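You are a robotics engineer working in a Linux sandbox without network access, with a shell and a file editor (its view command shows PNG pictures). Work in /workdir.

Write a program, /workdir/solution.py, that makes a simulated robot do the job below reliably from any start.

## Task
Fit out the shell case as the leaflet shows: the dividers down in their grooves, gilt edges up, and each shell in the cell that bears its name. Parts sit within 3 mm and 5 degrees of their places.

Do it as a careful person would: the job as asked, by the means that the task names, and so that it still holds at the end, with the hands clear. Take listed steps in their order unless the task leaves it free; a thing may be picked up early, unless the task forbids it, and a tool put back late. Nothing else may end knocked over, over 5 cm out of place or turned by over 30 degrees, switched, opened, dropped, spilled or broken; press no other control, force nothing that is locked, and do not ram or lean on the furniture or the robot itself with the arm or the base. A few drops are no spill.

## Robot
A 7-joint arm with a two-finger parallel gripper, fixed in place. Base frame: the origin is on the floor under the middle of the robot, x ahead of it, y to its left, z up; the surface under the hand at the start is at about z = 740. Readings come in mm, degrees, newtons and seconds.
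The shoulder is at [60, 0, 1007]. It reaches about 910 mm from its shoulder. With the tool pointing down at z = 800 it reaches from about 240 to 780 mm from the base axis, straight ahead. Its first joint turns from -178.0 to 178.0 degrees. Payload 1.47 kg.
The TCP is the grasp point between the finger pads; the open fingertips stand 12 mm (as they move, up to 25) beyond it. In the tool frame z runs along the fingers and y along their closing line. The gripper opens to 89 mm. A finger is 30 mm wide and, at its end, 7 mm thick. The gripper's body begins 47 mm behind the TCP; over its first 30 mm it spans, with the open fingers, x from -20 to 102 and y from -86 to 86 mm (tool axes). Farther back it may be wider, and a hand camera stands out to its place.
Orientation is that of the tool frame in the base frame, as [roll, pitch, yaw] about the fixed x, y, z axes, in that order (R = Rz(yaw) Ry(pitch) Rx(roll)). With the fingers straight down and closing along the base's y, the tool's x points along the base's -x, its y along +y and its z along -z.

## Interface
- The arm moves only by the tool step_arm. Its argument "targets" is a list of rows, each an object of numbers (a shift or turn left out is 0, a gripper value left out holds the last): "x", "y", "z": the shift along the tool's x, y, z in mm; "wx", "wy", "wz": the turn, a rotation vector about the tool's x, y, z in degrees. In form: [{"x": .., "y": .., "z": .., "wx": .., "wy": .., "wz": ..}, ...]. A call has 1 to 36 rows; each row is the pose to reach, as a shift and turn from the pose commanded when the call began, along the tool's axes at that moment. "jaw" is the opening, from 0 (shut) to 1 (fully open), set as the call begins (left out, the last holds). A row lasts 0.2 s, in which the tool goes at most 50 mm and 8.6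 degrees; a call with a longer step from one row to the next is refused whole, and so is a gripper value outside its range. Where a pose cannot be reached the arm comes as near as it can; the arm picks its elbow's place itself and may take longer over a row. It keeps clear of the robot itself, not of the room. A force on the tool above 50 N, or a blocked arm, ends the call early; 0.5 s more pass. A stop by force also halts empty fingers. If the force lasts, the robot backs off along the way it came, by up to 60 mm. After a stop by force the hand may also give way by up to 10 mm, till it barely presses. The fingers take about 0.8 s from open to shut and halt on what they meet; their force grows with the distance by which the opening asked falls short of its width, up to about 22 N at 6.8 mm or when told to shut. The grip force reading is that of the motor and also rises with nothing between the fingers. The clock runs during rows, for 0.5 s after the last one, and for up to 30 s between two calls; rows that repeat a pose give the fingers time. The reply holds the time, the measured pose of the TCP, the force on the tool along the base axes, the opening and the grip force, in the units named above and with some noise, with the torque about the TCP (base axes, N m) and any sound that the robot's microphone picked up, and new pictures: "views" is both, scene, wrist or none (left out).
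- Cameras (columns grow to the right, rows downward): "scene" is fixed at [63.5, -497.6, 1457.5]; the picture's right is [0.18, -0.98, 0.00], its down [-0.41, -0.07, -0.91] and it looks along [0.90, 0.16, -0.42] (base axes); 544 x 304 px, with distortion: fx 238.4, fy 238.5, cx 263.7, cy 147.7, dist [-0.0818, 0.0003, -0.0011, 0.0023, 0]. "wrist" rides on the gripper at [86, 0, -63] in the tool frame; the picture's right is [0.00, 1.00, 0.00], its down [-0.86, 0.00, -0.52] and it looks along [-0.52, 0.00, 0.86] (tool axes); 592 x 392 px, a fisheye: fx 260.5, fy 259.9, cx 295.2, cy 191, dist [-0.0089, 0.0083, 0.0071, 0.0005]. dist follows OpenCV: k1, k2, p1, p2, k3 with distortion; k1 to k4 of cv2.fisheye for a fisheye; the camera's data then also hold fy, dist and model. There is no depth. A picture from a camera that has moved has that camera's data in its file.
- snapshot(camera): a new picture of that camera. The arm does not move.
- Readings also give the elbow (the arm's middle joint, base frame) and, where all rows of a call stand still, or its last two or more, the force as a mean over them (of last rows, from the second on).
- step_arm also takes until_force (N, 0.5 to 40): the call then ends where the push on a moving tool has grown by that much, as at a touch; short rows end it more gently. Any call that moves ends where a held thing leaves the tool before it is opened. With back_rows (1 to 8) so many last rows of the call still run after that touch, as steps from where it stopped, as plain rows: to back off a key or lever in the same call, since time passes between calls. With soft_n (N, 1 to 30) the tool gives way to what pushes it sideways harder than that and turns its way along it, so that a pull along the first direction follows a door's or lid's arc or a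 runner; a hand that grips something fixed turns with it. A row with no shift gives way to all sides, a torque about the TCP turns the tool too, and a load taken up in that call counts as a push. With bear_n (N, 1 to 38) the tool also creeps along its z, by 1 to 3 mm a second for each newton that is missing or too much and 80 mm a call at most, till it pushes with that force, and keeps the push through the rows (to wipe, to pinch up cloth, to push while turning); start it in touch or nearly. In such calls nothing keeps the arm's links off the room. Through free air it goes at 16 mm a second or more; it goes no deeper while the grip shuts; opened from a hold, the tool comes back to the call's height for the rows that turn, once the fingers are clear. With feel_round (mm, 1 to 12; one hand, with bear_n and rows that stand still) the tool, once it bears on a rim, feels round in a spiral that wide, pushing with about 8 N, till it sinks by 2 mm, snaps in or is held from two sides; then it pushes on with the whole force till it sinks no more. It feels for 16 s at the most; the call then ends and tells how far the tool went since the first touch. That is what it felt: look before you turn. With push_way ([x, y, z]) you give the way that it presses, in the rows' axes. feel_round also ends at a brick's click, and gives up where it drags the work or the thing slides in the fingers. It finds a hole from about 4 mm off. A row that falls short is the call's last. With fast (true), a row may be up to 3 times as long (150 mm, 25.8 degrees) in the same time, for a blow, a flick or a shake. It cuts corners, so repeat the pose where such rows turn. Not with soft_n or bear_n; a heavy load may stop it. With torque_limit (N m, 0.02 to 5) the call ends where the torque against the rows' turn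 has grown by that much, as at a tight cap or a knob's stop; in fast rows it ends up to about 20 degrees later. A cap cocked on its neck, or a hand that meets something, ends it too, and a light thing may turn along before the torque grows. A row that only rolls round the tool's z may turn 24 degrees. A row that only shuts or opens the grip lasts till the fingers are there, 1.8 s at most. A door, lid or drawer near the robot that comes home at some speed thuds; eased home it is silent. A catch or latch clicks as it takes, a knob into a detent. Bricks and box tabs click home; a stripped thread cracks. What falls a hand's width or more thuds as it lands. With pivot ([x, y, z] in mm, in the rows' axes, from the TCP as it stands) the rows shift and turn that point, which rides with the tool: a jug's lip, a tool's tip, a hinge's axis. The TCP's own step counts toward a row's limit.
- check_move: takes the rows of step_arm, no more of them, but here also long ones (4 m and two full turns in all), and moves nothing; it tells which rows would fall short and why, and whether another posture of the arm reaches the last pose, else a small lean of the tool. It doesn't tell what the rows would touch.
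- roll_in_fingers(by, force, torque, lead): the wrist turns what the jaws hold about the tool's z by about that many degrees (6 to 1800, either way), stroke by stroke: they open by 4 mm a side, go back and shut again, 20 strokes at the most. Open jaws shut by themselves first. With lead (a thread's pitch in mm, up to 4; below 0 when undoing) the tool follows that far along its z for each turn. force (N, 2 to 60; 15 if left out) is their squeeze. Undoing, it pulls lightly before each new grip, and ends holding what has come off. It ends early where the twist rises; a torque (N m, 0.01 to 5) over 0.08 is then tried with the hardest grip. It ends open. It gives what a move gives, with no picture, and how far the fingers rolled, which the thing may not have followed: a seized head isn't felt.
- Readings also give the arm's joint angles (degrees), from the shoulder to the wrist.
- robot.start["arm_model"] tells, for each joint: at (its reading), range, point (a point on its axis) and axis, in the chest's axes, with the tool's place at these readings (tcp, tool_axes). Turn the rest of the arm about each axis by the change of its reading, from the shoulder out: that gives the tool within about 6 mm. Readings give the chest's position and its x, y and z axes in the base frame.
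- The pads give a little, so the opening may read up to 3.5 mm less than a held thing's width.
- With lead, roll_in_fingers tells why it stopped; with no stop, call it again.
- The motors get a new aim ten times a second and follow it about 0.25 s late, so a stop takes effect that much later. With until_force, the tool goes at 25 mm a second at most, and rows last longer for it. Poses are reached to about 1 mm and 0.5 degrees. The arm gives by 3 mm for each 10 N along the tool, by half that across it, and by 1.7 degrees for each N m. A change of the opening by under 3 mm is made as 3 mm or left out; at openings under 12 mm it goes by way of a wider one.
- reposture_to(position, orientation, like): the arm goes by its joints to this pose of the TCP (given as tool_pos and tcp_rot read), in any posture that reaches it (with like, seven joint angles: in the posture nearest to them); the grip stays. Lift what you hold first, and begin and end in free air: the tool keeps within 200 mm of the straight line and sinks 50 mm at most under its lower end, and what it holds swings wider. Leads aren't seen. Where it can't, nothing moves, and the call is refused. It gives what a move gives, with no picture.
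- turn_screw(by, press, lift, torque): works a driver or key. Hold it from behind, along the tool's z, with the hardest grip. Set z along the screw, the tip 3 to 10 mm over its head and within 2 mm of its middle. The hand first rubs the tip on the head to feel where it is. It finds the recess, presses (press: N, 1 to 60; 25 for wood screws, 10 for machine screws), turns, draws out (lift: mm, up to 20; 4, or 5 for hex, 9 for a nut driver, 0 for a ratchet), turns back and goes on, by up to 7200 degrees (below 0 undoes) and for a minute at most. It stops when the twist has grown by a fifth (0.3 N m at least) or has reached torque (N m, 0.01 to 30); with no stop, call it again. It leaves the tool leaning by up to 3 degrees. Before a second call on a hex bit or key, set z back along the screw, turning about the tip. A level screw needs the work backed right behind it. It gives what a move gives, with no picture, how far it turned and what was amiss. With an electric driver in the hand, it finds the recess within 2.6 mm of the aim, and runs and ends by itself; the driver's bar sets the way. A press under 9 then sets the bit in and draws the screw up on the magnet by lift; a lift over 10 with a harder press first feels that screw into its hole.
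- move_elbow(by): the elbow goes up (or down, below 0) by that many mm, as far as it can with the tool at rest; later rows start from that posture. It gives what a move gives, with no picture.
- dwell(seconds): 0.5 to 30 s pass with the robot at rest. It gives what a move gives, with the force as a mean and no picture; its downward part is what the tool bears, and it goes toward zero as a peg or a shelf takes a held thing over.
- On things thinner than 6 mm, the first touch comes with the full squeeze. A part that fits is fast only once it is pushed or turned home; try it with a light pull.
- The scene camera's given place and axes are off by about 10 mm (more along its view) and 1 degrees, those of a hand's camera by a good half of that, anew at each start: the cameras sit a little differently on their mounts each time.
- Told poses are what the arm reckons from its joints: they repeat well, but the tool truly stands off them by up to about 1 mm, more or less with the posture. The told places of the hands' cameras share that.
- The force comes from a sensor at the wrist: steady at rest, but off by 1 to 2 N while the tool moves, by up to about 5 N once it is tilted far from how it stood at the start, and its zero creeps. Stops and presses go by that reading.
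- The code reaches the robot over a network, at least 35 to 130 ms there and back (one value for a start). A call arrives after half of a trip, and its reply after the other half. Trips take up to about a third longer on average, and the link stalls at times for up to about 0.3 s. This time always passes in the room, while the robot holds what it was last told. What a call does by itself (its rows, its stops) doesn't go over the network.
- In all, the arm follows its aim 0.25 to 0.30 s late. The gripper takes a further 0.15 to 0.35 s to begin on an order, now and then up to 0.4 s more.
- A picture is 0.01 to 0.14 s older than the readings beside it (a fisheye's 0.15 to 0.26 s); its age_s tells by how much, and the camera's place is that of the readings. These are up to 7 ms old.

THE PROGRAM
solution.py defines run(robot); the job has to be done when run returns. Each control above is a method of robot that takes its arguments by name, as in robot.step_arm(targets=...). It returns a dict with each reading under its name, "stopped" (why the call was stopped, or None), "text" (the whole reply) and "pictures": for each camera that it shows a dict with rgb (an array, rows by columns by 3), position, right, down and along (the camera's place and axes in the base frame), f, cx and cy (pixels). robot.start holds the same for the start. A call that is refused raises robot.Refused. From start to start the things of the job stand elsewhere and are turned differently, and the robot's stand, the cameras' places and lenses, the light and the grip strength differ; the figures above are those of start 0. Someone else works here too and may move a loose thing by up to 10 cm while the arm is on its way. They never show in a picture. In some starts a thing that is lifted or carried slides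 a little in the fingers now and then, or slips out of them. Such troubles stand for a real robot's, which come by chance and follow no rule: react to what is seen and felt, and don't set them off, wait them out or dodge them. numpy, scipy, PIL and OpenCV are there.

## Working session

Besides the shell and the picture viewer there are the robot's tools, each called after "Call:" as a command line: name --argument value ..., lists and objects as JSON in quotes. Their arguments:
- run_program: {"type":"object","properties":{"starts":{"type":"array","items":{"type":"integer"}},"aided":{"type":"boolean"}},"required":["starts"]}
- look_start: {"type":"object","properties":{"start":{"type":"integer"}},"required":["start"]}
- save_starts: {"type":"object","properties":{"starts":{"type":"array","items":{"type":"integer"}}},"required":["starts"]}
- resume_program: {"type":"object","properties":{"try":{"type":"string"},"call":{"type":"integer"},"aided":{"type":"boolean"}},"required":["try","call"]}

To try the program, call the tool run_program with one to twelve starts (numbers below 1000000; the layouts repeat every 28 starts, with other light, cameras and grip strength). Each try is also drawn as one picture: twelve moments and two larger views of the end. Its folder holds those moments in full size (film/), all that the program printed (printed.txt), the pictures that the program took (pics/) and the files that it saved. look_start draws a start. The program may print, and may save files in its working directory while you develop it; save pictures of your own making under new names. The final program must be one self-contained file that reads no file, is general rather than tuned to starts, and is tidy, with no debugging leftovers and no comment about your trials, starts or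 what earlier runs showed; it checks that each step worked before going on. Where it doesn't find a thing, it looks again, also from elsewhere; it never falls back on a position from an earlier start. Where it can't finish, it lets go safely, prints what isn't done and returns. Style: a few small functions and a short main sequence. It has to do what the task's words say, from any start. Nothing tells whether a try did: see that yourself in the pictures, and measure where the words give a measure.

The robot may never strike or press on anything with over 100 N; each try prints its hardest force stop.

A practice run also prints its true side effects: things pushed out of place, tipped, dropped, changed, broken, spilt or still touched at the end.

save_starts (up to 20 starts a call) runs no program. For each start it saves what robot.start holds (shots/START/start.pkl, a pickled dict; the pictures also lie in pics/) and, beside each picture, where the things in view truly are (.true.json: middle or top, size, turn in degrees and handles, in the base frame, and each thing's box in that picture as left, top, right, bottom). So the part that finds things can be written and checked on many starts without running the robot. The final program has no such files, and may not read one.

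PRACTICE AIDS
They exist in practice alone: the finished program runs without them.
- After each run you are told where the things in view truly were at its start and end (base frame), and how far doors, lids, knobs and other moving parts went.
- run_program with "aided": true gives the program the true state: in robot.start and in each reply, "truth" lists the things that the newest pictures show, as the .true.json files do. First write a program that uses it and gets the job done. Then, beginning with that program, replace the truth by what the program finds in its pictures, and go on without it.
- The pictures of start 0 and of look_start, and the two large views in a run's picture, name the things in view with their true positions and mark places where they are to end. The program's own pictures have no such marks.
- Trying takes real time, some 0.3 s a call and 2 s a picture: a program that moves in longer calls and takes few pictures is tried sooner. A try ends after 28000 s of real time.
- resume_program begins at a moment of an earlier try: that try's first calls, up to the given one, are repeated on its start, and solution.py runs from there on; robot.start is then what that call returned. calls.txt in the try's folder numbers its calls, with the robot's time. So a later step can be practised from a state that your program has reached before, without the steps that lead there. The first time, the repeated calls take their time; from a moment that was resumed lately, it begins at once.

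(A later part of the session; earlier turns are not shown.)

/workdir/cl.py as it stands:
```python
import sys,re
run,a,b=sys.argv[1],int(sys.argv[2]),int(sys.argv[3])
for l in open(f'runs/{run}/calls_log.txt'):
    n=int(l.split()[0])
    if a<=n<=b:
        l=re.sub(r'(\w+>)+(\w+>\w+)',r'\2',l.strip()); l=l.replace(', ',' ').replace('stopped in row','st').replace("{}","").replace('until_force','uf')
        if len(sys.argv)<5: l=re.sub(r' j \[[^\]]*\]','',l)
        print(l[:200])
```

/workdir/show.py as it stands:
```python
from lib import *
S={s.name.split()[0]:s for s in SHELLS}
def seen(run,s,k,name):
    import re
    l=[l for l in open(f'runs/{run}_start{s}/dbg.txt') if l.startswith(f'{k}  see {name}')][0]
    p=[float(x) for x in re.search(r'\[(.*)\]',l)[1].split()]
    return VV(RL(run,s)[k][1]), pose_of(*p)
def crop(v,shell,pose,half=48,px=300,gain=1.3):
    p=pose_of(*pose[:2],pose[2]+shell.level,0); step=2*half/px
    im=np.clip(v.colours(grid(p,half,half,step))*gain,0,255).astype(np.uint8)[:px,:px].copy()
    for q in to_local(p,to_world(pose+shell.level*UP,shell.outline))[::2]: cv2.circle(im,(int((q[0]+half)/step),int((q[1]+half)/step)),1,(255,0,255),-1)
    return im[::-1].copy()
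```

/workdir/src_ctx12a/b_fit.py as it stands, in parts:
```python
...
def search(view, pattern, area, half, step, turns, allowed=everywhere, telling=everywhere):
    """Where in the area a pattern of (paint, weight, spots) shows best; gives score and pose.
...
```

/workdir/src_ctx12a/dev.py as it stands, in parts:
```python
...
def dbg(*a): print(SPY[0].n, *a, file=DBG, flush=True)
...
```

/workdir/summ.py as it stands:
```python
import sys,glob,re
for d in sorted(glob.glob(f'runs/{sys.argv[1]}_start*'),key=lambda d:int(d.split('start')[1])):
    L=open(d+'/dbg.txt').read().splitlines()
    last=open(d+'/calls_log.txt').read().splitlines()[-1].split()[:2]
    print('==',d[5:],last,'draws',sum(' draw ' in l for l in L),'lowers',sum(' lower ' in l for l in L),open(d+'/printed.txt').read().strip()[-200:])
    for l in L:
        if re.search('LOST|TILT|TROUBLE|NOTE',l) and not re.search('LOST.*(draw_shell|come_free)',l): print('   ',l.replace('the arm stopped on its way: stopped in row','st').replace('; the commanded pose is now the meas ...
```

Call:
run_program --starts '[343,344,345,346,347,348,349,350,351,352,353,354]' --aided true

```text
start 343: the program ran to its end; ended at 1168 s after 765 calls; force stops 0; side effects: none; picture: runs/059_start343/film.png
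truly, at the start (base frame, mm): shell case middle [605.0, 0.0, 757.0], turned -90.0 degrees; long divider middle [553.0, 331.0, 760.0], turned 8.0 degrees; long divider middle [560.0, 283.0, 760.0], turned 8.0 degrees; short divider middle [567.0, 236.0, 760.0], turned 8.0 degrees; short divider middle [574.0, 188.0, 760.0], turned 8.0 degrees; small scallop shell middle [830.0, -319.0, 747.0], turned -6.0 degrees; small whelk shell middle [630.0, -299.0, 753.0], turned 5.0 degrees; small cockle shell middle [795.0, -186.0, 750.0], turned 119.0 degrees; small cowrie shell middle [399.0, -282.0, 750.0], turned -137.0 degrees; small red starfish middle [679.0, -204.0, 747.0], turned 78.0 degrees; small moon snail shell middle [759.0, -388.0, 750.0], turned -11.0 degrees; small turret shell middle [425.0, -83.0, 749.0], turned -41.0 degrees; small urchin shell middle [562.0, -360.0, 751.0], turned -156.0 degrees; small olive shell middle [772.0, -87.0, 750.0], turned -34.0 degrees; divider block middle [563.0, 259.0, 747.0], turned 8.0 degrees
truly, at the end (base frame, mm): shell case middle [603.0, 0.0, 757.0], turned -90.0 degrees; long divider middle [637.0, 0.0, 760.0], turned 90.0 degrees; long divider middle [568.0, 0.0, 760.0], turned 90.0 degrees; short divider middle [603.0, -40.0, 760.0], turned 0.0 degrees; short divider middle [604.0, 41.0, 760.0], turned 0.0 degrees; small scallop shell middle [668.0, 82.0, 753.0], turned -89.0 degrees; small whelk shell middle [670.0, -1.0, 759.0], turned -90.0 degrees; small cockle shell middle [668.0, -81.0, 756.0], turned -90.0 degrees; small cowrie shell middle [599.0, 82.0, 756.0], turned -91.0 degrees; small red starfish middle [599.0, 1.0, 753.0], turned -90.0 degrees; small moon snail shell middle [599.0, -81.0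, 756.0], turned -89.0 degrees; small turret shell middle [530.0, 83.0, 755.0], turned -91.0 degrees; small urchin shell middle [530.0, 0.0, 757.0], turned -90.0 degrees; small olive shell middle [529.0, -81.0, 756.0], turned -90.0 degrees; shell case leaflet middle [955.0, -54.0, 873.0], turned -91.0 degrees; divider block middle [563.0, 259.0, 747.0], turned 8.0 degrees
The case is fitted out.

start 344: the program ran to its end; ended at 1339 s after 843 calls; force stops 0; side effects: none; picture: runs/059_start344/film.png
truly, at the start (base frame, mm): shell case middle [430.0, 340.0, 757.0], turned -90.0 degrees; long divider middle [460.0, 663.0, 760.0], turned -4.0 degrees; long divider middle [457.0, 615.0, 760.0], turned -4.0 degrees; short divider middle [453.0, 567.0, 760.0], turned -4.0 degrees; short divider middle [449.0, 519.0, 760.0], turned -4.0 degrees; small scallop shell middle [458.0, 95.0, 747.0], turned -31.0 degrees; small whelk shell middle [760.0, 66.0, 753.0], turned -169.0 degrees; small cockle shell middle [436.0, -62.0, 750.0], turned 135.0 degrees; small cowrie shell middle [364.0, 51.0, 750.0], turned -122.0 degrees; small red starfish middle [634.0, -53.0, 747.0], turned -98.0 degrees; small moon snail shell middle [627.0, 50.0, 750.0], turned 130.0 degrees; small turret shell middle [604.0, 319.0, 749.0], turned -3.0 degrees; small urchin shell middle [670.0, 128.0, 751.0], turned 171.0 degrees; small olive shell middle [661.0, 229.0, 750.0], turned -146.0 degrees
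truly, at the end (base frame, mm): shell case middle [429.0, 340.0, 757.0], turned -90.0 degrees; long divider middle [463.0, 340.0, 760.0], turned 90.0 degrees; long divider middle [394.0, 340.0, 760.0], turned 90.0 degrees; short divider middle [429.0, 300.0, 760.0], turned 0.0 degrees; short divider middle [429.0, 381.0, 760.0], turned 0.0 degrees; small scallop shell middle [494.0, 421.0, 753.0], turned -88.0 degrees; small whelk shell middle [495.0, 340.0, 759.0], turned -90.0 degrees; small cockle shell middle [493.0, 258.0, 756.0], turned -91.0 degrees; small cowrie shell middle [424.0, 419.0, 756.0], turned -90.0 degrees; small red starfish middle [424.0, 339.0, 753.0], turned -89.0 degrees; small moon snail shell middle [424.0, 258.0, 756.0], turned -89.0 degrees; small turret shell middle [356.0, 422.0, 755.0], turned -90.0 degrees; small urchin shell middle [356.0, 339.0, 757.0], turned -90.0 degrees; small olive shell middle [355.0, 259.0, 756.0], turned -89.0 degrees; divider block middle [455.0, 591.0, 747.0], turned -4.0 degrees
The case is fitted out.

start 345: the program ran to its end; ended at 1063 s after 663 calls; force stops 0; side effects: none; picture: runs/059_start345/film.png
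truly, at the start (base frame, mm): shell case middle [541.0, 297.0, 757.0], turned -97.0 degrees; long divider middle [505.0, 659.0, 760.0], turned 4.0 degrees; long divider middle [508.0, 611.0, 760.0], turned 4.0 degrees; short divider middle [512.0, 563.0, 760.0], turned 4.0 degrees; short divider middle [515.0, 515.0, 760.0], turned 4.0 degrees; small scallop shell middle [728.0, 305.0, 747.0], turned -166.0 degrees; small whelk shell middle [326.0, -125.0, 753.0], turned 5.0 degrees; small cockle shell middle [536.0, -38.0, 750.0], turned 157.0 degrees; small cowrie shell middle [721.0, -121.0, 750.0], turned 121.0 degrees; small red starfish middle [455.0, 8.0, 747.0], turned -106.0 degrees; small moon snail shell middle [727.0, 145.0, 750.0], turned 61.0 degrees; small turret shell middle [713.0, 41.0, 749.0], turned 101.0 degrees; small urchin shell middle [553.0, 105.0, 751.0], turned 61.0 degrees; small olive shell middle [622.0, -92.0, 750.0], turned 26.0 degrees
truly, at the end (base frame, mm): shell case middle [539.0, 297.0, 757.0], turned -97.0 degrees; long divider middle [572.0, 293.0, 760.0], turned 83.0 degrees; long divider middle [504.0, 302.0, 760.0], turned 83.0 degrees; short divider middle [534.0, 257.0, 760.0], turned -7.0 degrees; short divider middle [544.0, 337.0, 760.0], turned -7.0 degrees; small scallop shell middle [614.0, 369.0, 753.0], turned -95.0 degrees; small whelk shell middle [604.0, 288.0, 759.0], turned -98.0 degrees; small cockle shell middle [592.0, 209.0, 756.0], turned -99.0 degrees; small cowrie shell middle [545.0, 378.0, 756.0], turned -98.0 degrees; small red starfish middle [536.0, 297.0, 753.0], turned -95.0 degrees; small moon snail shell middle [523.0, 218.0, 756.0], turned -97.0 degrees; small turret shell middle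 [477.0, 387.0, 755.0], turned -97.0 degrees; small urchin shell middle [465.0, 307.0, 757.0], turned -97.0 degrees; small olive shell middle [455.0, 225.0, 756.0], turned -97.0 degrees; shell case leaflet middle [909.0, 312.0, 873.0], turned -89.0 degrees; divider block middle [510.0, 587.0, 747.0], turned 4.0 degrees
The case is fitted out.

start 346: the program ran to its end; ended at 932 s after 594 calls; force stops 0; side effects: none; picture: runs/059_start346/film.png
truly, at the start (base frame, mm): shell case middle [555.0, 250.0, 757.0], turned -90.0 degrees; long divider middle [474.0, 612.0, 760.0], turned -6.0 degrees; long divider middle [469.0, 565.0, 760.0], turned -6.0 degrees; short divider middle [464.0, 517.0, 760.0], turned -6.0 degrees; short divider middle [458.0, 469.0, 760.0], turned -6.0 degrees; small scallop shell middle [624.0, -9.0, 747.0], turned -47.0 degrees; small whelk shell middle [505.0, 68.0, 753.0], turned -92.0 degrees; small cockle shell middle [422.0, -198.0, 750.0], turned -83.0 degrees; small cowrie shell middle [432.0, -58.0, 750.0], turned 138.0 degrees; small red starfish middle [733.0, 108.0, 747.0], turned 36.0 degrees; small moon snail shell middle [744.0, -14.0, 750.0], turned 153.0 degrees; small turret shell middle [583.0, -188.0, 749.0], turned 42.0 degrees; small urchin shell middle [306.0, 148.0, 751.0], turned 96.0 degrees; small olive shell middle [492.0, -155.0, 750.0], turned -11.0 degrees
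truly, at the end (base frame, mm): shell case middle [555.0, 250.0, 757.0], turned -90.0 degrees; long divider middle [589.0, 250.0, 760.0], turned 90.0 degrees; long divider middle [520.0, 250.0, 760.0], turned 90.0 degrees; short divider middle [555.0, 209.0, 760.0], turned 0.0 degrees; short divider middle [555.0, 290.0, 760.0], turned 0.0 degrees; small scallop shell middle [619.0, 330.0, 753.0], turned -91.0 degrees; small whelk shell middle [621.0, 249.0, 759.0], turned -90.0 degrees; small cockle shell middle [619.0, 168.0, 756.0], turned -91.0 degrees; small cowrie shell middle [551.0, 330.0, 756.0], turned -90.0 degrees; small red starfish middle [550.0, 250.0, 753.0], turned -90.0 degrees; small moon snail shell middle [551.0, 169.0, 756.0], turned -92.0 degrees; small turret shell middle [482.0, 333.0, 755.0], turned -89.0 degrees; small urchin shell middle [482.0, 250.0, 757.0], turned -90.0 degrees; small olive shell middle [482.0, 168.0, 756.0], turned -90.0 degrees; divider block middle [466.0, 541.0, 747.0], turned -6.0 degrees
The case is fitted out.

start 347: the program ran to its end; ended at 861 s after 581 calls; force stops 0; side effects: none; picture: runs/059_start347/film.png
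truly, at the start (base frame, mm): shell case middle [552.0, 139.0, 757.0], turned -89.0 degrees; long divider middle [538.0, 483.0, 760.0], turned -12.0 degrees; long divider middle [528.0, 436.0, 760.0], turned -12.0 degrees; short divider middle [519.0, 389.0, 760.0], turned -12.0 degrees; short divider middle [509.0, 342.0, 760.0], turned -12.0 degrees; small scallop shell middle [403.0, -186.0, 747.0], turned -81.0 degrees; small whelk shell middle [744.0, 248.0, 753.0], turned -128.0 degrees; small cockle shell middle [724.0, 37.0, 750.0], turned -146.0 degrees; small cowrie shell middle [517.0, -72.0, 750.0], turned 28.0 degrees; small red starfish middle [623.0, -137.0, 747.0], turned -140.0 degrees; small moon snail shell middle [593.0, -254.0, 750.0], turned 92.0 degrees; small turret shell middle [739.0, -38.0, 749.0], turned 13.0 degrees; small urchin shell middle [744.0, -134.0, 751.0], turned 132.0 degrees; small olive shell middle [375.0, 177.0, 750.0], turned 15.0 degrees
truly, at the end (base frame, mm): shell case middle [551.0, 139.0, 757.0], turned -89.0 degrees; long divider middle [586.0, 140.0, 760.0], turned 91.0 degrees; long divider middle [516.0, 138.0, 760.0], turned 91.0 degrees; short divider middle [551.0, 99.0, 760.0], turned 1.0 degrees; short divider middle [550.0, 179.0, 760.0], turned 1.0 degrees; small scallop shell middle [614.0, 222.0, 753.0], turned -87.0 degrees; small whelk shell middle [618.0, 139.0, 759.0], turned -88.0 degrees; small cockle shell middle [617.0, 59.0, 756.0], turned -89.0 degrees; small cowrie shell middle [546.0, 219.0, 756.0], turned -89.0 degrees; small red starfish middle [548.0, 140.0, 753.0], turned -90.0 degrees; small moon snail shell middle [548.0, 57.0, 756.0], turned -88.0 degrees; small turret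 shell middle [476.0, 218.0, 755.0], turned -89.0 degrees; small urchin shell middle [479.0, 137.0, 757.0], turned -89.0 degrees; small olive shell middle [479.0, 55.0, 756.0], turned -88.0 degrees; shell case leaflet middle [896.0, 168.0, 873.0], turned -88.0 degrees; divider block middle [523.0, 413.0, 747.0], turned -12.0 degrees
The case is fitted out.

start 348: the program ran to its end; ended at 1217 s after 756 calls; force stops 0; side effects: none; picture: runs/059_start348/film.png
truly, at the start (base frame, mm): shell case middle [516.0, 120.0, 757.0], turned -101.0 degrees; long divider middle [509.0, 491.0, 760.0], turned -19.0 degrees; long divider middle [494.0, 445.0, 760.0], turned -19.0 degrees; short divider middle [478.0, 400.0, 760.0], turned -19.0 degrees; short divider middle [463.0, 355.0, 760.0], turned -19.0 degrees; small scallop shell middle [689.0, -206.0, 747.0], turned 5.0 degrees; small whelk shell middle [685.0, -118.0, 753.0], turned 67.0 degrees; small cockle shell middle [729.0, 197.0, 750.0], turned -122.0 degrees; small cowrie shell middle [512.0, -206.0, 750.0], turned -150.0 degrees; small red starfish middle [270.0, -81.0, 747.0], turned -163.0 degrees; small moon snail shell middle [715.0, 27.0, 750.0], turned 154.0 degrees; small turret shell middle [366.0, -239.0, 749.0], turned -156.0 degrees; small urchin shell middle [484.0, -117.0, 751.0], turned 105.0 degrees; small olive shell middle [591.0, -120.0, 750.0], turned -97.0 degrees; divider block middle [486.0, 423.0, 747.0], turned -19.0 degrees
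truly, at the end (base frame, mm): shell case middle [515.0, 120.0, 757.0], turned -101.0 degrees; long divider middle [549.0, 114.0, 760.0], turned 79.0 degrees; long divider middle [481.0, 127.0, 760.0], turned 79.0 degrees; short divider middle [508.0, 81.0, 760.0], turned -11.0 degrees; short divider middle [523.0, 160.0, 760.0], turned 169.0 degrees; small scallop shell middle [595.0, 188.0, 753.0], turned -100.0 degrees; small whelk shell middle [581.0, 108.0, 759.0], turned -101.0 degrees; small cockle shell middle [564.0, 29.0, 756.0], turned -100.0 degrees; small cowrie shell middle [527.0, 200.0, 756.0], turned -101.0 degrees; small red starfish middle [511.0, 121.0, 753.0], turned -101.0 degrees; small moon snail shell middle [497.0, 41.0, 756.0], turned -102.0 degrees; small turret shell middle [459.0, 213.0, 755.0], turned -101.0 degrees; small urchin shell middle [444.0, 135.0, 757.0], turned -102.0 degrees; small olive shell middle [428.0, 55.0, 756.0], turned -100.0 degrees; divider block middle [486.0, 423.0, 747.0], turned -19.0 degrees; shell case leaflet middle [905.0, 167.0, 873.0], turned -93.0 degrees
The case is fitted out.

start 349: the program ran to its end; ended at 1040 s after 622 calls; force stops 0; side effects: none; picture: runs/059_start349/film.png
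truly, at the start (base frame, mm): shell case middle [463.0, 261.0, 757.0], turned 180.0 degrees; long divider middle [483.0, 593.0, 760.0], turned 26.0 degrees; long divider middle [504.0, 550.0, 760.0], turned 26.0 degrees; short divider middle [525.0, 507.0, 760.0], turned 26.0 degrees; short divider middle [547.0, 464.0, 760.0], turned 26.0 degrees; small scallop shell middle [730.0, -56.0, 747.0], turned -25.0 degrees; small whelk shell middle [702.0, 372.0, 753.0], turned -48.0 degrees; small cockle shell middle [647.0, -150.0, 750.0], turned 111.0 degrees; small cowrie shell middle [395.0, 54.0, 750.0], turned 9.0 degrees; small red starfish middle [614.0, 47.0, 747.0], turned -92.0 degrees; small moon snail shell middle [735.0, 91.0, 750.0], turned 23.0 degrees; small turret shell middle [515.0, -78.0, 749.0], turned -161.0 degrees; small urchin shell middle [502.0, -152.0, 751.0], turned 68.0 degrees; small olive shell middle [529.0, 31.0, 750.0], turned -123.0 degrees; divider block middle [515.0, 528.0, 747.0], turned 26.0 degrees
truly, at the end (base frame, mm): shell case middle [462.0, 262.0, 757.0], turned 179.0 degrees; long divider middle [462.0, 228.0, 760.0], turned 179.0 degrees; long divider middle [463.0, 297.0, 760.0], turned -1.0 degrees; short divider middle [422.0, 263.0, 760.0], turned 89.0 degrees; short divider middle [503.0, 262.0, 760.0], turned 89.0 degrees; small scallop shell middle [543.0, 197.0, 753.0], turned -178.0 degrees; small whelk shell middle [462.0, 196.0, 759.0], turned 180.0 degrees; small cockle shell middle [380.0, 198.0, 756.0], turned 179.0 degrees; small cowrie shell middle [543.0, 265.0, 756.0], turned -179.0 degrees; small red starfish middle [463.0, 265.0, 753.0], turned 180.0 degrees; small moon snail shell middle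 [382.0, 267.0, 756.0], turned -179.0 degrees; small turret shell middle [544.0, 334.0, 755.0], turned 179.0 degrees; small urchin shell middle [464.0, 335.0, 757.0], turned 179.0 degrees; small olive shell middle [382.0, 336.0, 756.0], turned 180.0 degrees; divider block middle [515.0, 528.0, 747.0], turned 26.0 degrees
The case is fitted out.

start 350: the program ran to its end; ended at 1266 s after 789 calls; force stops 0; side effects: none; picture: runs/059_start350/film.png
truly, at the start (base frame, mm): shell case middle [546.0, 155.0, 757.0], turned -94.0 degrees; long divider middle [474.0, 495.0, 760.0], turned 28.0 degrees; long divider middle [496.0, 453.0, 760.0], turned 28.0 degrees; short divider middle [519.0, 410.0, 760.0], turned 28.0 degrees; short divider middle [541.0, 368.0, 760.0], turned 28.0 degrees; small scallop shell middle [339.0, -148.0, 747.0], turned 105.0 degrees; small whelk shell middle [636.0, -44.0, 753.0], turned -100.0 degrees; small cockle shell middle [351.0, -9.0, 750.0], turned -146.0 degrees; small cowrie shell middle [501.0, -216.0, 750.0], turned 82.0 degrees; small red starfish middle [822.0, -128.0, 747.0], turned 60.0 degrees; small moon snail shell middle [612.0, -265.0, 750.0], turned 78.0 degrees; small turret shell middle [537.0, -115.0, 749.0], turned -56.0 degrees; small urchin shell middle [425.0, -28.0, 751.0], turned 3.0 degrees; small olive shell middle [658.0, -186.0, 750.0], turned -23.0 degrees
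truly, at the end (base frame, mm): shell case middle [544.0, 154.0, 757.0], turned -94.0 degrees; long divider middle [578.0, 152.0, 760.0], turned 86.0 degrees; long divider middle [509.0, 157.0, 760.0], turned 86.0 degrees; short divider middle [541.0, 115.0, 760.0], turned -4.0 degrees; short divider middle [547.0, 194.0, 760.0], turned 176.0 degrees; small scallop shell middle [613.0, 229.0, 753.0], turned -93.0 degrees; small whelk shell middle [609.0, 150.0, 759.0], turned -94.0 degrees; small cockle shell middle [603.0, 69.0, 756.0], turned -94.0 degrees; small cowrie shell middle [546.0, 235.0, 756.0], turned -95.0 degrees; small red starfish middle [541.0, 156.0, 753.0], turned -94.0 degrees; small moon snail shell middle [533.0, 75.0, 756.0], turned -94.0 degrees; small turret shell middle [477.0, 242.0, 755.0], turned -94.0 degrees; small urchin shell middle [471.0, 160.0, 757.0], turned -94.0 degrees; small olive shell middle [464.0, 79.0, 756.0], turned -94.0 degrees; divider block middle [508.0, 432.0, 747.0], turned 28.0 degrees; shell case leaflet middle [846.0, 175.0, 873.0], turned -84.0 degrees
The case is fitted out.

start 351: the program ran to its end; ended at 1100 s after 747 calls; force stops 0; side effects: none; picture: runs/059_start351/film.png
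truly, at the start (base frame, mm): shell case middle [567.0, -1.0, 757.0], turned -84.0 degrees; long divider middle [588.0, 369.0, 760.0], turned 18.0 degrees; long divider middle [603.0, 323.0, 760.0], turned 18.0 degrees; short divider middle [618.0, 278.0, 760.0], turned 18.0 degrees; short divider middle [633.0, 232.0, 760.0], turned 18.0 degrees; small scallop shell middle [480.0, -447.0, 747.0], turned -18.0 degrees; small whelk shell middle [571.0, -219.0, 753.0], turned 49.0 degrees; small cockle shell middle [394.0, -111.0, 750.0], turned 109.0 degrees; small cowrie shell middle [721.0, -431.0, 750.0], turned -16.0 degrees; small red starfish middle [664.0, -258.0, 747.0], turned 163.0 degrees; small moon snail shell middle [787.0, -332.0, 750.0], turned -173.0 degrees; small turret shell middle [772.0, -237.0, 749.0], turned -22.0 degrees; small urchin shell middle [363.0, -218.0, 751.0], turned -117.0 degrees; small olive shell middle [800.0, -110.0, 750.0], turned 15.0 degrees; divider block middle [611.0, 300.0, 747.0], turned 18.0 degrees
truly, at the end (base frame, mm): shell case middle [567.0, -1.0, 757.0], turned -84.0 degrees; long divider middle [601.0, 3.0, 760.0], turned -84.0 degrees; long divider middle [532.0, -4.0, 760.0], turned -84.0 degrees; short divider middle [571.0, -41.0, 760.0], turned 6.0 degrees; short divider middle [562.0, 39.0, 760.0], turned 6.0 degrees; small scallop shell middle [622.0, 87.0, 753.0], turned -81.0 degrees; small whelk shell middle [632.0, 6.0, 759.0], turned -83.0 degrees; small cockle shell middle [640.0, -74.0, 756.0], turned -84.0 degrees; small cowrie shell middle [554.0, 79.0, 756.0], turned -81.0 degrees; small red starfish middle [563.0, -1.0, 753.0], turned -84.0 degrees; small moon snail shell middle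 [571.0, -82.0, 756.0], turned -85.0 degrees; small turret shell middle [486.0, 72.0, 755.0], turned -84.0 degrees; small urchin shell middle [494.0, -9.0, 757.0], turned -84.0 degrees; small olive shell middle [503.0, -90.0, 756.0], turned -85.0 degrees; divider block middle [611.0, 300.0, 747.0], turned 18.0 degrees; shell case leaflet middle [955.0, -2.0, 873.0], turned -89.0 degrees
The case is fitted out.

start 352: the program ran to its end; ended at 1222 s after 828 calls; force stops 0; side effects: none; picture: runs/059_start352/film.png
truly, at the start (base frame, mm): shell case middle [605.0, 150.0, 757.0], turned -90.0 degrees; long divider middle [557.0, 509.0, 760.0], turned -18.0 degrees; long divider middle [543.0, 464.0, 760.0], turned -18.0 degrees; short divider middle [528.0, 418.0, 760.0], turned -18.0 degrees; short divider middle [514.0, 372.0, 760.0], turned -18.0 degrees; small scallop shell middle [519.0, -127.0, 747.0], turned 41.0 degrees; small whelk shell middle [810.0, -62.0, 753.0], turned 150.0 degrees; small cockle shell middle [394.0, 170.0, 750.0], turned -138.0 degrees; small cowrie shell middle [806.0, -145.0, 750.0], turned -35.0 degrees; small red starfish middle [608.0, -106.0, 747.0], turned 56.0 degrees; small moon snail shell middle [565.0, -238.0, 750.0], turned -115.0 degrees; small turret shell middle [732.0, -63.0, 749.0], turned -98.0 degrees; small urchin shell middle [707.0, -207.0, 751.0], turned -55.0 degrees; small olive shell middle [635.0, -243.0, 750.0], turned 13.0 degrees
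truly, at the end (base frame, mm): shell case middle [605.0, 150.0, 757.0], turned -90.0 degrees; long divider middle [639.0, 150.0, 760.0], turned 90.0 degrees; long divider middle [570.0, 150.0, 760.0], turned 90.0 degrees; short divider middle [605.0, 110.0, 760.0], turned 0.0 degrees; short divider middle [605.0, 190.0, 760.0], turned 0.0 degrees; small scallop shell middle [668.0, 230.0, 753.0], turned -88.0 degrees; small whelk shell middle [670.0, 149.0, 759.0], turned -90.0 degrees; small cockle shell middle [669.0, 69.0, 756.0], turned -91.0 degrees; small cowrie shell middle [601.0, 229.0, 756.0], turned -89.0 degrees; small red starfish middle [602.0, 151.0, 753.0], turned -89.0 degrees; small moon snail shell middle [600.0, 69.0, 756.0], turned -91.0 degrees; small turret shell middle [532.0, 231.0, 755.0], turned -90.0 degrees; small urchin shell middle [532.0, 150.0, 757.0], turned -90.0 degrees; small olive shell middle [531.0, 69.0, 756.0], turned -90.0 degrees; shell case leaflet middle [907.0, 210.0, 873.0], turned -97.0 degrees; divider block middle [536.0, 441.0, 747.0], turned -18.0 degrees
The case is fitted out.

start 353: the program ran to its end; ended at 1000 s after 632 calls; force stops 0; side effects: none; picture: runs/059_start353/film.png
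truly, at the start (base frame, mm): shell case middle [560.0, 146.0, 757.0], turned -88.0 degrees; long divider middle [505.0, 494.0, 760.0], turned 26.0 degrees; long divider middle [526.0, 451.0, 760.0], turned 26.0 degrees; short divider middle [547.0, 408.0, 760.0], turned 26.0 degrees; short divider middle [568.0, 365.0, 760.0], turned 26.0 degrees; small scallop shell middle [275.0, 98.0, 747.0], turned -64.0 degrees; small whelk shell middle [739.0, 207.0, 753.0], turned 81.0 degrees; small cockle shell middle [435.0, -242.0, 750.0], turned -145.0 degrees; small cowrie shell middle [625.0, -126.0, 750.0], turned 67.0 degrees; small red starfish middle [741.0, -56.0, 747.0], turned 154.0 degrees; small moon snail shell middle [746.0, 39.0, 750.0], turned 72.0 degrees; small turret shell middle [465.0, -75.0, 749.0], turned -144.0 degrees; small urchin shell middle [543.0, -49.0, 751.0], turned -37.0 degrees; small olive shell middle [263.0, -44.0, 750.0], turned 80.0 degrees
truly, at the end (base frame, mm): shell case middle [559.0, 146.0, 757.0], turned -88.0 degrees; long divider middle [593.0, 147.0, 760.0], turned 92.0 degrees; long divider middle [525.0, 145.0, 760.0], turned 92.0 degrees; short divider middle [560.0, 105.0, 760.0], turned 2.0 degrees; short divider middle [558.0, 187.0, 760.0], turned 2.0 degrees; small scallop shell middle [623.0, 228.0, 753.0], turned -87.0 degrees; small whelk shell middle [625.0, 147.0, 759.0], turned -88.0 degrees; small cockle shell middle [625.0, 66.0, 756.0], turned -88.0 degrees; small cowrie shell middle [553.0, 226.0, 756.0], turned -88.0 degrees; small red starfish middle [556.0, 145.0, 753.0], turned -88.0 degrees; small moon snail shell middle [558.0, 64.0, 756.0], turned -86.0 degrees; small turret shell middle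 [484.0, 224.0, 755.0], turned -88.0 degrees; small urchin shell middle [487.0, 143.0, 757.0], turned -88.0 degrees; small olive shell middle [488.0, 62.0, 756.0], turned -89.0 degrees; divider block middle [537.0, 429.0, 747.0], turned 26.0 degrees; shell case leaflet middle [904.0, 106.0, 873.0], turned -88.0 degrees
The case is fitted out.

start 354: the program ran to its end; ended at 943 s after 611 calls; force stops 0; side effects: none; picture: runs/059_start354/film.png
truly, at the start (base frame, mm): shell case middle [549.0, 257.0, 757.0], turned -92.0 degrees; long divider middle [542.0, 615.0, 760.0], turned -12.0 degrees; long divider middle [532.0, 568.0, 760.0], turned -12.0 degrees; short divider middle [522.0, 521.0, 760.0], turned -12.0 degrees; short divider middle [512.0, 475.0, 760.0], turned -12.0 degrees; small scallop shell middle [430.0, -102.0, 747.0], turned -86.0 degrees; small whelk shell middle [765.0, -154.0, 753.0], turned -57.0 degrees; small cockle shell middle [368.0, 187.0, 750.0], turned -175.0 degrees; small cowrie shell middle [361.0, -53.0, 750.0], turned 174.0 degrees; small red starfish middle [593.0, 14.0, 747.0], turned 52.0 degrees; small moon snail shell middle [707.0, -49.0, 750.0], turned 84.0 degrees; small turret shell middle [420.0, 84.0, 749.0], turned 164.0 degrees; small urchin shell middle [716.0, 128.0, 751.0], turned -61.0 degrees; small olive shell middle [585.0, -61.0, 750.0], turned -173.0 degrees
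truly, at the end (base frame, mm): shell case middle [548.0, 257.0, 757.0], turned -92.0 degrees; long divider middle [583.0, 255.0, 760.0], turned 88.0 degrees; long divider middle [513.0, 258.0, 760.0], turned 88.0 degrees; short divider middle [546.0, 217.0, 760.0], turned -2.0 degrees; short divider middle [550.0, 297.0, 760.0], turned -2.0 degrees; small scallop shell middle [615.0, 335.0, 753.0], turned -93.0 degrees; small whelk shell middle [615.0, 253.0, 759.0], turned -92.0 degrees; small cockle shell middle [610.0, 173.0, 756.0], turned -93.0 degrees; small cowrie shell middle [549.0, 336.0, 756.0], turned -91.0 degrees; small red starfish middle [545.0, 257.0, 753.0], turned -92.0 degrees; small moon snail shell middle [540.0, 176.0, 756.0], turned -92.0 degrees; small turret shell middle [478.0, 341.0, 755.0], turned -92.0 degrees; small urchin shell middle [474.0, 258.0, 757.0], turned -92.0 degrees; small olive shell middle [472.0, 179.0, 756.0], turned -92.0 degrees; shell case leaflet middle [867.0, 275.0, 873.0], turned -92.0 degrees; divider block middle [527.0, 545.0, 747.0], turned -12.0 degrees
The case is fitted out.
```

```bash
cd /workdir && cp -r src src_ctx13a && python summ.py 059; cat offs.py | head -30
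```

```text
== 059_start343 ['765', '1168.3'] draws 2 lowers 5 The case is fitted out.
    61 TILT long divider [571.0, 246.0, 843.0] 28.0 13
    329 TILT small scallop shell [759.0, -295.0, 834.0] -21.0 20
== 059_start344 ['843', '1338.5'] draws 6 lowers 12 The case is fitted out.
    65 TILT long divider [456.0, 582.0, 853.0] 20.0 20
    116 TILT long divider [437.0, 545.0, 842.0] 19.0 12
    575 LOST 962.7 place_shell>lay_in_cell>travel [492.7 257.  812.7 179.7  -0.   -0.1] gap 29.6
    575 TILT small cockle shell [494.0, 236.0, 770.0] -117.0 57
    575 TROUBLE st 17: the held thing left the tool
    598 TILT small cockle shell [494.0, 238.0, 770.0] -122.0 64
    599 TILT small cockle shell [494.0, 235.0, 766.0] 148.0 99
    599 TROUBLE st 3: the force on the tool changed by as much as was asked; the commanded pose now lies on the row's line, as far along as the tool got
    602 TILT small cockle shell [494.0, 236.0, 766.0] 141.0 102
    603 TILT small cockle shell [491.0, 265.0, 761.0] 129.0 126
    604 TILT small cockle shell [494.0, 255.0, 755.0] 112.0 163
    720 TILT small cockle shell [514.0, 129.0, 816.0] 159.0 157
    721 TILT small cockle shell [505.0, 166.0, 863.0] -111.0 138
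    728 TILT small cockle shell [492.0, 198.0, 755.0] -62.0 123
== 059_start345 ['663', '1063.2'] draws 7 lowers 6 The case is fitted out.
    63 TILT long divider [517.0, 568.0, 849.0] 24.0 18
    64 TILT long divider [556.0, 381.0, 850.0] 63.0 17
== 059_start346 ['594', '932.4'] draws 3 lowers 13 The case is fitted out.
    59 TILT long divider [499.0, 521.0, 842.0] 18.0 12
    60 TILT long divider [560.0, 337.0, 838.0] 66.0 11
== 059_start347 ['581', '861.0'] draws 2 lowers 7 The case is fitted out.
    63 TILT long divider [547.0, 397.0, 841.0] 14.0 12
== 059_start348 ['756', '1216.7'] draws 2 lowers 9 The case is fitted out.
    65 TILT long divider [515.0, 397.0, 842.0] 6.0 12
    189 TILT short divider [476.0, 307.0, 843.0] 28.0 13
    384 LOST 651.4 place_shell>restage>take_shell [ 261.6  -82.9  788.4 -163.    10.1    0.1] gap 39.2
    384 TROUBLE st 3: the held thing left the tool
    408 LOST 698.2 take_shell>close_on>open_to [ 266.4  -86.8  770.3 -163.4    9.7    0.4] gap 41.6
    408 TROUBLE the fingers did not get the starfish
    409 LOST 699.2 attempt>let_go>withdraw [ 264.3  -86.7  788.4 -163.3    9.8    0.1] gap 43.5
    581 LOST 970.6 place_shell>restage>take_shell [ 264.9  -87.6  788.9 -161.4    9.8    0.3] gap 38.1
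    581 TROUBLE st 3: the held thing left the tool
== 059_start349 ['622', '1039.8'] draws 3 lowers 6 The case is fitted out.
    149 TILT short divider [496.0, 443.0, 842.0] 42.0 13
== 059_start350 ['789', '1265.5'] draws 7 lowers 6 The case is fitted out.
    62 TILT long divider [497.0, 407.0, 842.0] 42.0 13
    454 LOST 778.5 take_shell>close_on>open_to [ 830.7 -133.   770.2  -12.4   20.2   -0.1] gap 43.2
    454 TROUBLE the fingers did not get the starfish
    479 LOST 819.4 restage>set_down>feel_down [ 646.5 -107.2  806.6   22.6   20.2    0.1] gap 43.6
== 059_start351 ['747', '1099.5'] draws 7 lowers 11 The case is fitted out.
== 059_start352 ['828', '1222.4'] draws 7 lowers 7 The case is fitted out.
    59 TILT long divider [574.0, 419.0, 842.0] 9.0 12
    410 TROUBLE the starfish does not go into its cell
== 059_start353 ['632', '1000.0'] draws 2 lowers 9 The case is fitted out.
    62 TILT long divider [524.0, 404.0, 843.0] 42.0 12
    263 LOST 434.8 place_shell>lay_in_cell>travel [467.3 169.6 810.6  13.    0.2   0.2] gap 43.3
    263 TROUBLE st 6: the held thing left the tool
    511 TILT small olive shell [350.0, -21.0, 817.0] 38.0 10
== 059_start354 ['611', '942.6'] draws 3 lowers 12 The case is fitted out.
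    59 TILT long divider [556.0, 532.0, 838.0] 13.0 20
    100 TILT long divider [524.0, 491.0, 842.0] 13.0 13
    293 TROUBLE the arm stopped on its way: None
    316 TROUBLE the arm stopped on its way: None
    373 TILT small urchin shell [653.0, 160.0, 819.0] -69.0 10
from show import *
import re,sys,glob,collections
out=collections.defaultdict(list)
for d in sorted(glob.glob(f'runs/{sys.argv[1]}_start*')):
    s=int(d.split('start')[1]); R=RL(sys.argv[1],s); first=False
    for l in open(d+'/dbg.txt'):
        if ' laid ' in l: first=True
        m=re.match(r'(\d+) OFF ([a-z ]+) \[ *(\S+) +(\S+) *\] (\S+)',l)
        if not m: continue
        k=int(m[1]); sh=S[m[2].split()[0]]; r=R[k][1]
        try: t=[q for q in r['truth'] if sh.name.split()[0] in q['name']][0]; c=tpose(r,'shell case',RIM)
        except IndexError: continue
        mid=(sh.outline.min(0)+sh.outline.max(0))/2
        o=relative(compose(c,pose_of(sh.cell[0],sh.cell[1]-4,0)),pose_of(*t['centre'],t['yaw']))
        if t['tilt']<5: out[sh.name].append((s,k,first,*[float(x) for x in m.groups()[2:]],o[0],o[1],wrap(o[3])))
        first=False
for n,v in out.items():
    A=np.array(v,float); E=A[:,3:6]-A[:,6:9]; E[:,2]=wrap(E[:,2]); ok=np.hypot(A[:,3],A[:,4])<10; F=ok&(A[:,2]>0)
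    print(f'{n:10s}',ok.sum(),'meas-true mean',np.mean(E[ok],0),'sd',np.std(E[ok],0),'max',abs(E[ok]).max(0),'| after lay',F.sum(),'mean',A[F,6:].mean(0),'sd',A[F,6:].std(0))
    if len(sys.argv)>2 and sys.argv[2] in n: print(A[F].round(1))
```

```bash
cd /workdir && grep -n "starfish" runs/059_start348/dbg.txt runs/059_start350/dbg.txt runs/059_start352/dbg.txt runs/059_start353/dbg.txt | grep -v "LIE" | cut -c6-170; python cl.py 059_start354 286 296 j;  python cl.py 059_start354 312 318 j
```

```text
059_start348/dbg.txt:56:369  see starfish [0.64, 0.94, 1.03] [272.3 -80.1 740.  556.7]
059_start348/dbg.txt:57:373  see starfish [0.75, 0.94, 1.04] [272.2 -79.8 740.  556.8]
059_start348/dbg.txt:59:383   took starfish turn 0.0 pitch 10 w 52.3 open 62.3 gap 48.8 ground 0.2 [-0.1, 1.6, 9.3]
059_start348/dbg.txt:62:392  see starfish [0.7, 0.94, 1.04] [273.7 -84.  740.  556.5]
059_start348/dbg.txt:63:398  see starfish [0.67, 0.94, 1.04] [273.8 -84.2 740.  556.5]
059_start348/dbg.txt:66:408 TROUBLE the fingers did not get the starfish
059_start348/dbg.txt:111:570  see starfish [0.68, 0.94, 1.03] [275.2 -84.4 740.  558.7]
059_start348/dbg.txt:113:580   took starfish turn 0.0 pitch 10 w 52.3 open 62.3 gap 48.8 ground 0.1 [-0.1, 0.7, 11.2]
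059_start348/dbg.txt:116:589  see starfish [0.69, 0.94, 1.04] [277.4 -89.9 740.  559.7]
059_start348/dbg.txt:117:595  see starfish [0.7, 0.94, 1.03] [277.6 -89.9 740.  559.7]
059_start348/dbg.txt:119:605   took starfish turn 54.0 pitch 0 w 49.7 open 59.7 gap 49.9 ground -0.1 [0.3, 0.0, 1.4]
059_start348/dbg.txt:120:616  see starfish [0.69, 0.94, 1.03] [ 397.3 -123.3  740.   559.7]
059_start348/dbg.txt:122:623   took starfish turn 90.0 pitch 0 w 49.7 open 59.7 gap 49.9 ground 0.1 [1.0, 0.2, 2.5]
059_start348/dbg.txt:124:636  see starfish [0.44, 0.86, 1.03] [513.7 121.6 746.7 259.4]
059_start348/dbg.txt:126:636 OFF starfish [2.1 2.3] 0.3
059_start348/dbg.txt:129:648  see starfish [0.44, 0.89, 1.02] [512.  124.  746.7 259. ]
059_start348/dbg.txt:131:648 OFF starfish [0.3 0.2] -0.1
059_start348/dbg.txt:159:727  see starfish [0.46, 0.91, 1.03] [511.9 123.7 746.7 619.1]
059_start348/dbg.txt:161:727 OFF starfish [0.3 0.1] -0.0
059_start350/dbg.txt:75:440  see starfish [0.63, 0.94, 1.05] [ 819.9 -130.7  740.   419.7]
059_start350/dbg.txt:78:454 TROUBLE the fingers did not get the starfish
059_start350/dbg.txt:79:462  see starfish [0.57, 0.9, 1.04] [ 824.3 -131.5  740.    58.7]
059_start350/dbg.txt:81:476   took starfish turn 324.0 pitch 20 w 52.3 open 62.3 gap 54.0 ground -0.3 [0.8, 0.3, 2.3]
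059_start350/dbg.txt:83:486  see starfish [0.62, 0.94, 1.03] [653.6 -85.6 740.  420.4]
059_start350/dbg.txt:84:490  see starfish [0.66, 0.92, 1.04] [653.8 -85.7 740.   60.4]
059_start350/dbg.txt:86:497   took starfish turn 270.0 pitch 0 w 49.7 open 59.7 gap 50.0 ground -0.2 [1.1, 0.7, 2.0]
059_start350/dbg.txt:88:512  see starfish [0.47, 0.9, 1.03] [541.3 158.7 746.7 625.8]
059_start350/dbg.txt:90:512 OFF starfish [-1.4  0.9] -0.1
059_start350/dbg.txt:141:693  see starfish [0.48, 0.89, 1.03] [541.  158.6 746.7 625.6]
059_start350/dbg.txt:143:693 OFF starfish [-1.1  1. ] -0.0
059_start350/dbg.txt:171:767  see starfish [0.42, 0.87, 1.03] [540.9 158.8 746.7 625.5]
059_start350/dbg.txt:173:767 OFF starfish [-1.2  0.9] -0.2
059_start352/dbg.txt:69:397  see starfish [0.72, 0.94, 1.03] [ 606.2 -108.   740.   415.8]
059_start352/dbg.txt:71:405   took starfish turn 90.0 pitch 0 w 49.7 open 59.7 gap 50.0 ground -0.2 [0.9, -0.2, 2.0]
059_start352/dbg.txt:73:410 TROUBLE the starfish does not go into its cell
059_start352/dbg.txt:74:423  see starfish [0.71, 0.94, 1.03] [ 608.7 -110.5  740.   410.7]
059_start352/dbg.txt:76:431   took starfish turn 90.0 pitch 0 w 49.7 open 59.7 gap 50.0 ground -0.2 [1.2, -0.6, 2.1]
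059_start352/dbg.txt:78:444  see starfish [0.52, 0.87, 1.01] [601.8 153.8 746.7 631.1]
059_start352/dbg.txt:80:444 OFF starfish [-1.2  1.3] 1.1
059_start352/dbg.txt:134:640  see starfish [0.52, 0.89, 1.01] [601.2 153.5 746.7 630.9]
059_start352/dbg.txt:136:640 OFF starfish [-0.8  1.4] 1.1
059_start352/dbg.txt:175:734  see starfish [0.55, 0.87, 1.01] [601.3 153.6 746.7 630.9]
059_start352/dbg.txt:177:734 OFF starfish [-0.9  1.4] 1.1
059_start352/dbg.txt:205:803  see starfish [0.51, 0.87, 1.01] [601.4 153.6 746.7 631. ]
059_start352/dbg.txt:207:803 OFF starfish [-0.9  1.3] 1.2
059_start353/dbg.txt:74:436  see starfish [0.64, 0.94, 1.01] [743.6 -57.3 740.  514.4]
059_start353/dbg.txt:76:443   took starfish turn 90.0 pitch 0 w 49.7 open 59.7 gap 49.9 ground 0.1 [-0.3, -0.6, 0.7]
059_start353/dbg.txt:78:456  see starfish [0.46, 0.89, 1.01] [558.7 148.5 746.7 631.6]
059_start353/dbg.txt:80:456 OFF starfish [-0.5  3.3] -0.3
059_start353/dbg.txt:82:467  see starfish [0.47, 0.91, 1.01] [556.8 148.3 746.7 631.8]
059_start353/dbg.txt:84:467 OFF starfish [-0.1  1.2] 0.1
059_start353/dbg.txt:126:610  see starfish [0.48, 0.91, 1.0] [556.1 148.2 746.7 631.6]
059_start353/dbg.txt:128:610 OFF starfish [-0.1  1.2] -0.1
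286 468.5 draw_shell>travel [616.9 336.1 813.5 -16.0 0.1 -0.1] e [-0.0 0.0 -0.5 -0.2] F [0.1 0.5 0.0] [-0.07 0.0 0.01] g 41.1 0.0 j [32 45 -1 78 1 58 47] 
287 469.3 draw_shell>travel [616.6 335.9 801.1 -15.8 0.2 -0.1] e [-0.3 -0.2 0.1 0.0] F [0.3 0.2 -0.4] [-0.05 0.03 0.01] g 41.1 0.1 j [32 46 -1 78 1 56 46] 
288 473.8 place_shell>draw_shell [617.4 336.4 776.7 -15.8 0.2 -0.1] e [0.5 0.3 5.2 0.0] F [0.0 0.7 0.5] [-0.1 -0.01 0.0] g 41.7 1.2 j [32 48 -1 78 1 54 46] {'uf': 2.5} st 19: the force on the tool cha
289 476.8 place_shell>draw_shell [616.4 336.1 780.1 -21.9 0.3 -0.1] e [1.1 1.1 3.4 0.1] F [-1.2 -0.2 8.0] [-0.08 0.01 -0.01] g 33.9 7.4 j [33 48 -2 79 2 54 52] {'bear_n': 3}
290 477.6 draw_shell>come_free [615.7 335.2 776.0 -21.9 -0.1 0.2] e [-0.5 -0.4 -4.1 -0.0] F [0.7 0.7 3.3] [-0.01 -0.07 0.0] g 41.7 1.3 j [33 48 -2 79 2 53 52] 
291 478.8 come_free>withdraw [614.9 333.9 808.6 -21.9 -0.2 0.1] e [-1.3 -1.7 -5.4 -0.0] F [0.2 0.2 -0.7] [-0.04 0.02 0.01] g 40.8 0.0 j [33 45 -2 79 2 57 52] 
292 480.7 locate_shell>open_to [615.0 334.0 808.5 -21.9 -0.2 0.1] e [-1.2 -1.6 -5.5 -0.0] F [0.0 0.1 -0.4] [-0.03 -0.01 0.01] g 88.5 0.1 j [33 45 -2 79 2 57 52] {'jaw': 1.0}
293 481.5 look_from>travel [615.0 333.5 843.3 -21.9 -0.2 0.0] e [-1.2 -2.1 -6.7 -0.0] F [0.4 0.4 -0.5] [-0.05 0.05 0.01] g 88.5 0.2 j [33 42 -2 77 2 61 52] 
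294 482.3 let_go>withdraw [615.2 334.1 844.3 -21.9 -0.2 0.1] e [0.2 0.6 1.0 0.0] F [0.0 0.2 0.1] [-0.03 -0.01 0.01] g 88.5 0.0 j [33 42 -2 77 2 61 52] 
295 483.4 locate_shell>open_to [615.2 334.1 844.3 -21.9 -0.2 0.1] e [0.2 0.6 1.0 0.0] F [0.0 0.3 0.1] [-0.06 -0.01 0.01] g 88.5 0.0 j [33 42 -2 77 2 61 52] {'jaw': 1.0}
296 484.2 look_from>travel [614.7 333.7 850.7 -21.9 -0.2 0.0] e [-0.3 0.2 0.7 0.0] F [0.0 0.3 -0.4] [-0.06 0.0 0.01] g 88.5 0.1 j [33 42 -2 77 2 62 52] 
312 511.3 look_from>travel [558.2 300.6 848.5 31.0 14.7 -0.1] e [-0.6 0.5 -1.5 -0.0] F [0.0 0.2 -0.2] [-0.02 -0.01 0.0] g 88.8 0.0 j [24 21 8 116 -6 29 4] 
313 512.5 look_from>travel [526.8 220.6 868.5 30.6 9.8 -0.3] e [-1.5 1.2 -0.9 -0.1] F [0.1 0.6 0.1] [-0.08 0.01 0.0] g 88.8 0.1 j [18 10 8 125 -1 35 -5] 
314 514.5 look_from>travel [413.1 23.2 877.1 29.8 14.3 -0.2] e [-2.6 1.6 -1.4 -0.2] F [0.1 0.3 -0.3] [-0.05 0.0 -0.01] g 88.8 0.0 j [7 -23 -6 160 8 31 -35] 
315 516.1 look_from>travel [325.6 -71.5 849.1 29.6 33.1 -0.1] e [-2.5 2.2 -0.9 -0.0] F [0.1 0.2 -0.2] [-0.02 0.0 -0.01] g 88.8 0.0 j [-7 -46 -34 181 14 25 -77] 
316 517.0 look_from>travel [325.3 -72.6 834.1 29.6 33.0 -0.1] e [-2.8 1.1 23.8 -0.0] F [-0.2 0.2 -0.1] [-0.03 -0.04 -0.02] g 88.8 0.1 j [-6 -41 -31 181 26 21 -86]   [('out of reach approached as far a
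317 517.8 let_go>withdraw [325.3 -72.5 834.2 29.6 33.0 -0.2] e [0.0 0.1 0.1 -0.0] F [-0.2 0.2 -0.1] [-0.03 -0.04 -0.03] g 88.8 0.0 j [-6 -41 -31 181 26 21 -86] 
318 518.9 locate_shell>open_to [325.3 -72.5 834.2 29.6 33.0 -0.1] e [0.0 0.1 0.1 -0.0] F [-0.3 0.2 -0.1] [-0.03 -0.05 -0.03] g 88.8 0.1 j [-6 -41 -31 181 26 21 -86] {'jaw': 1.0}
```

```bash
cd /workdir && python - <<'E'
import glob,re,collections,numpy as np
D=collections.defaultdict(lambda:[0,0,[]])
for f in sorted(glob.glob('runs/0[2345]*/dbg.txt')):
    if int(f.split('/')[1][:3])<27: continue
    ls=open(f).read().split('\n')
    for i,a in enumerate(ls):
        m=re.match(r'(\d+)   took (.*?) turn (\S+) pitch (\S+) w (\S+) open (\S+) gap (\S+) ground (\S+) \[(.*)\]',a)
        if m:
            n=int(m[1]); lost=any(re.match(r'(\d+) (LOST|TROUBLE)',b) and int(b.split()[0])<=n+1 for b in ls[i+1:i+4])
            key=(m[2],int(m[4])) if m[2]!='starfish' else (m[2],int(m[4]),round(float(m[5])))
            D[key][0]+=1; D[key][1]+=lost
            if m[2]=='starfish' and int(m[4])>0 or lost: D[key][2].append((f.split('/')[1][:3]+f.split('/')[1][9:],n,float(m[3]),float(m[7]),float(m[9].split(',')[2]),'LOST'*lost))
        if 'did not get' in a: print(f,a)
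for k in sorted(D): print(k,D[k])
E
python - <<'E'
import glob,re
n=0;bad=[]
for f in sorted(glob.glob('/workdir/runs/0[45]*/calls_log.txt')):
    ls=open(f).read().split('\n')
    for i,l in enumerate(ls):
        if 'bear_n' in l and 'draw_shell' in l:
            n+=1
            g=[tuple(map(float,re.search(r' g (\S+) (\S+)',x).groups())) for x in ls[i-1:i+3]]
            if max(x[1] for x in g)>5: bad.append((f.split('/')[3],l.split()[0],g))
print(n,len(bad))
for b in bad: print(b)
E
```

```text
runs/030_start7/dbg.txt 295 TROUBLE the fingers did not get the moon snail
runs/036_start302/dbg.txt 409 TROUBLE the fingers did not get the starfish
runs/036_start302/dbg.txt 427 TROUBLE the fingers did not get the starfish
runs/043_start1/dbg.txt 93 TROUBLE the fingers did not get the divider
runs/043_start11/dbg.txt 130 TROUBLE the fingers did not get the divider
runs/043_start11/dbg.txt 268 TROUBLE the fingers did not get the divider
runs/043_start8/dbg.txt 97 TROUBLE the fingers did not get the divider
runs/043_start8/dbg.txt 473 TROUBLE the fingers did not get the divider
runs/045_start9/dbg.txt 263 TROUBLE the fingers did not get the long divider
runs/045_start9/dbg.txt 299 TROUBLE the fingers did not get the long divider
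runs/045_start9/dbg.txt 364 TROUBLE the fingers did not get the long divider
runs/045_start9/dbg.txt 396 TROUBLE the fingers did not get the long divider
runs/045_start9/dbg.txt 428 TROUBLE the fingers did not get the long divider
runs/046_start7/dbg.txt 64 TROUBLE the fingers did not get the short divider
runs/046_start7/dbg.txt 99 TROUBLE the fingers did not get the short divider
runs/052_start339/dbg.txt 500 TROUBLE the fingers did not get the short divider
runs/059_start348/dbg.txt 408 TROUBLE the fingers did not get the starfish
runs/059_start350/dbg.txt 454 TROUBLE the fingers did not get the starfish
('cockle', 0) [69, 0, []]
('cockle', 10) [2, 0, []]
('cockle', 20) [5, 0, []]
('cowrie', 0) [66, 0, []]
('cowrie', 10) [2, 0, []]
('cowrie', 20) [4, 1, [('052333', 309, 234.0, 23.5, 4.7, 'LOST')]]
('cowrie', 30) [2, 0, []]
('moon snail', 0) [80, 1, [('027120', 495, 270.0, 39.1, 0.4, 'LOST')]]
('moon snail', 10) [1, 0, []]
('moon snail', 20) [1, 0, []]
('moon snail', 30) [5, 0, []]
('moon snail', 50) [1, 0, []]
('olive', 0) [58, 0, []]
('olive', 10) [10, 0, []]
('olive', 20) [4, 0, []]
('scallop', 0) [72, 0, []]
('scallop', 10) [12, 0, []]
('scallop', 20) [2, 0, []]
('scallop', 40) [4, 0, []]
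('starfish', 0, 50) [70, 0, []]
('starfish', 0, 52) [5, 0, []]
('starfish', 10, 50) [4, 4, [('027124', 457, 270.0, 47.2, 5.6, 'LOST'), ('027124', 471, 270.0, 40.4, 13.2, 'LOST'), ('027124', 646, 270.0, 47.2, 6.4, 'LOST'), ('027124', 660, 270.0, 41.6, 14.8, 'LOST')]]
('starfish', 10, 52) [8, 2, [('032118', 404, 252.0, 54.0, 1.0, ''), ('036303', 497, 180.0, 54.0, 1.0, ''), ('039314', 394, 252.0, 54.1, 2.2, ''), ('041320', 401, 0.0, 54.0, 1.8, ''), ('041330', 384, 252.0, 54.0, 1.2, ''), ('052331', 389, 180.0, 54.0, 1.0, ''), ('059348', 383, 0.0, 48.8, 9.3, 'LOST'), ('059348', 580, 0.0, 48.8, 11.2, 'LOST')]]
('starfish', 20, 50) [1, 0, [('027126', 526, 270.0, 44.4, 2.2, '')]]
('starfish', 20, 52) [5, 0, [('032126', 247, 288.0, 54.0, 0.3, ''), ('036302', 690, 216.0, 54.1, 1.6, ''), ('041322', 462, 288.0, 54.0, 0.2, ''), ('052342', 405, 216.0, 53.9, 1.5, ''), ('059350', 476, 324.0, 54.0, 2.3, '')]]
('turret', 0) [65, 0, []]
('turret', 10) [6, 0, []]
('turret', 30) [2, 0, []]
('urchin', 0) [72, 0, []]
('urchin', 10) [3, 0, []]
('urchin', 20) [2, 0, []]
('urchin', 50) [1, 0, []]
('whelk', 0) [63, 0, []]
('whelk', 10) [7, 0, []]
('whelk', 20) [5, 0, []]
('whelk', 40) [1, 0, []]
78 3
('052_start333', '710', [(43.1, 0.6), (43.7, 1.7), (39.2, 15.3), (45.1, 1.6)])
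('052_start333', '747', [(40.0, 0.5), (40.9, 2.6), (38.9, 9.6), (39.5, 0.0)])
('059_start354', '289', [(41.7, 1.2), (33.9, 7.4), (41.7, 1.3), (40.8, 0.0)])
```

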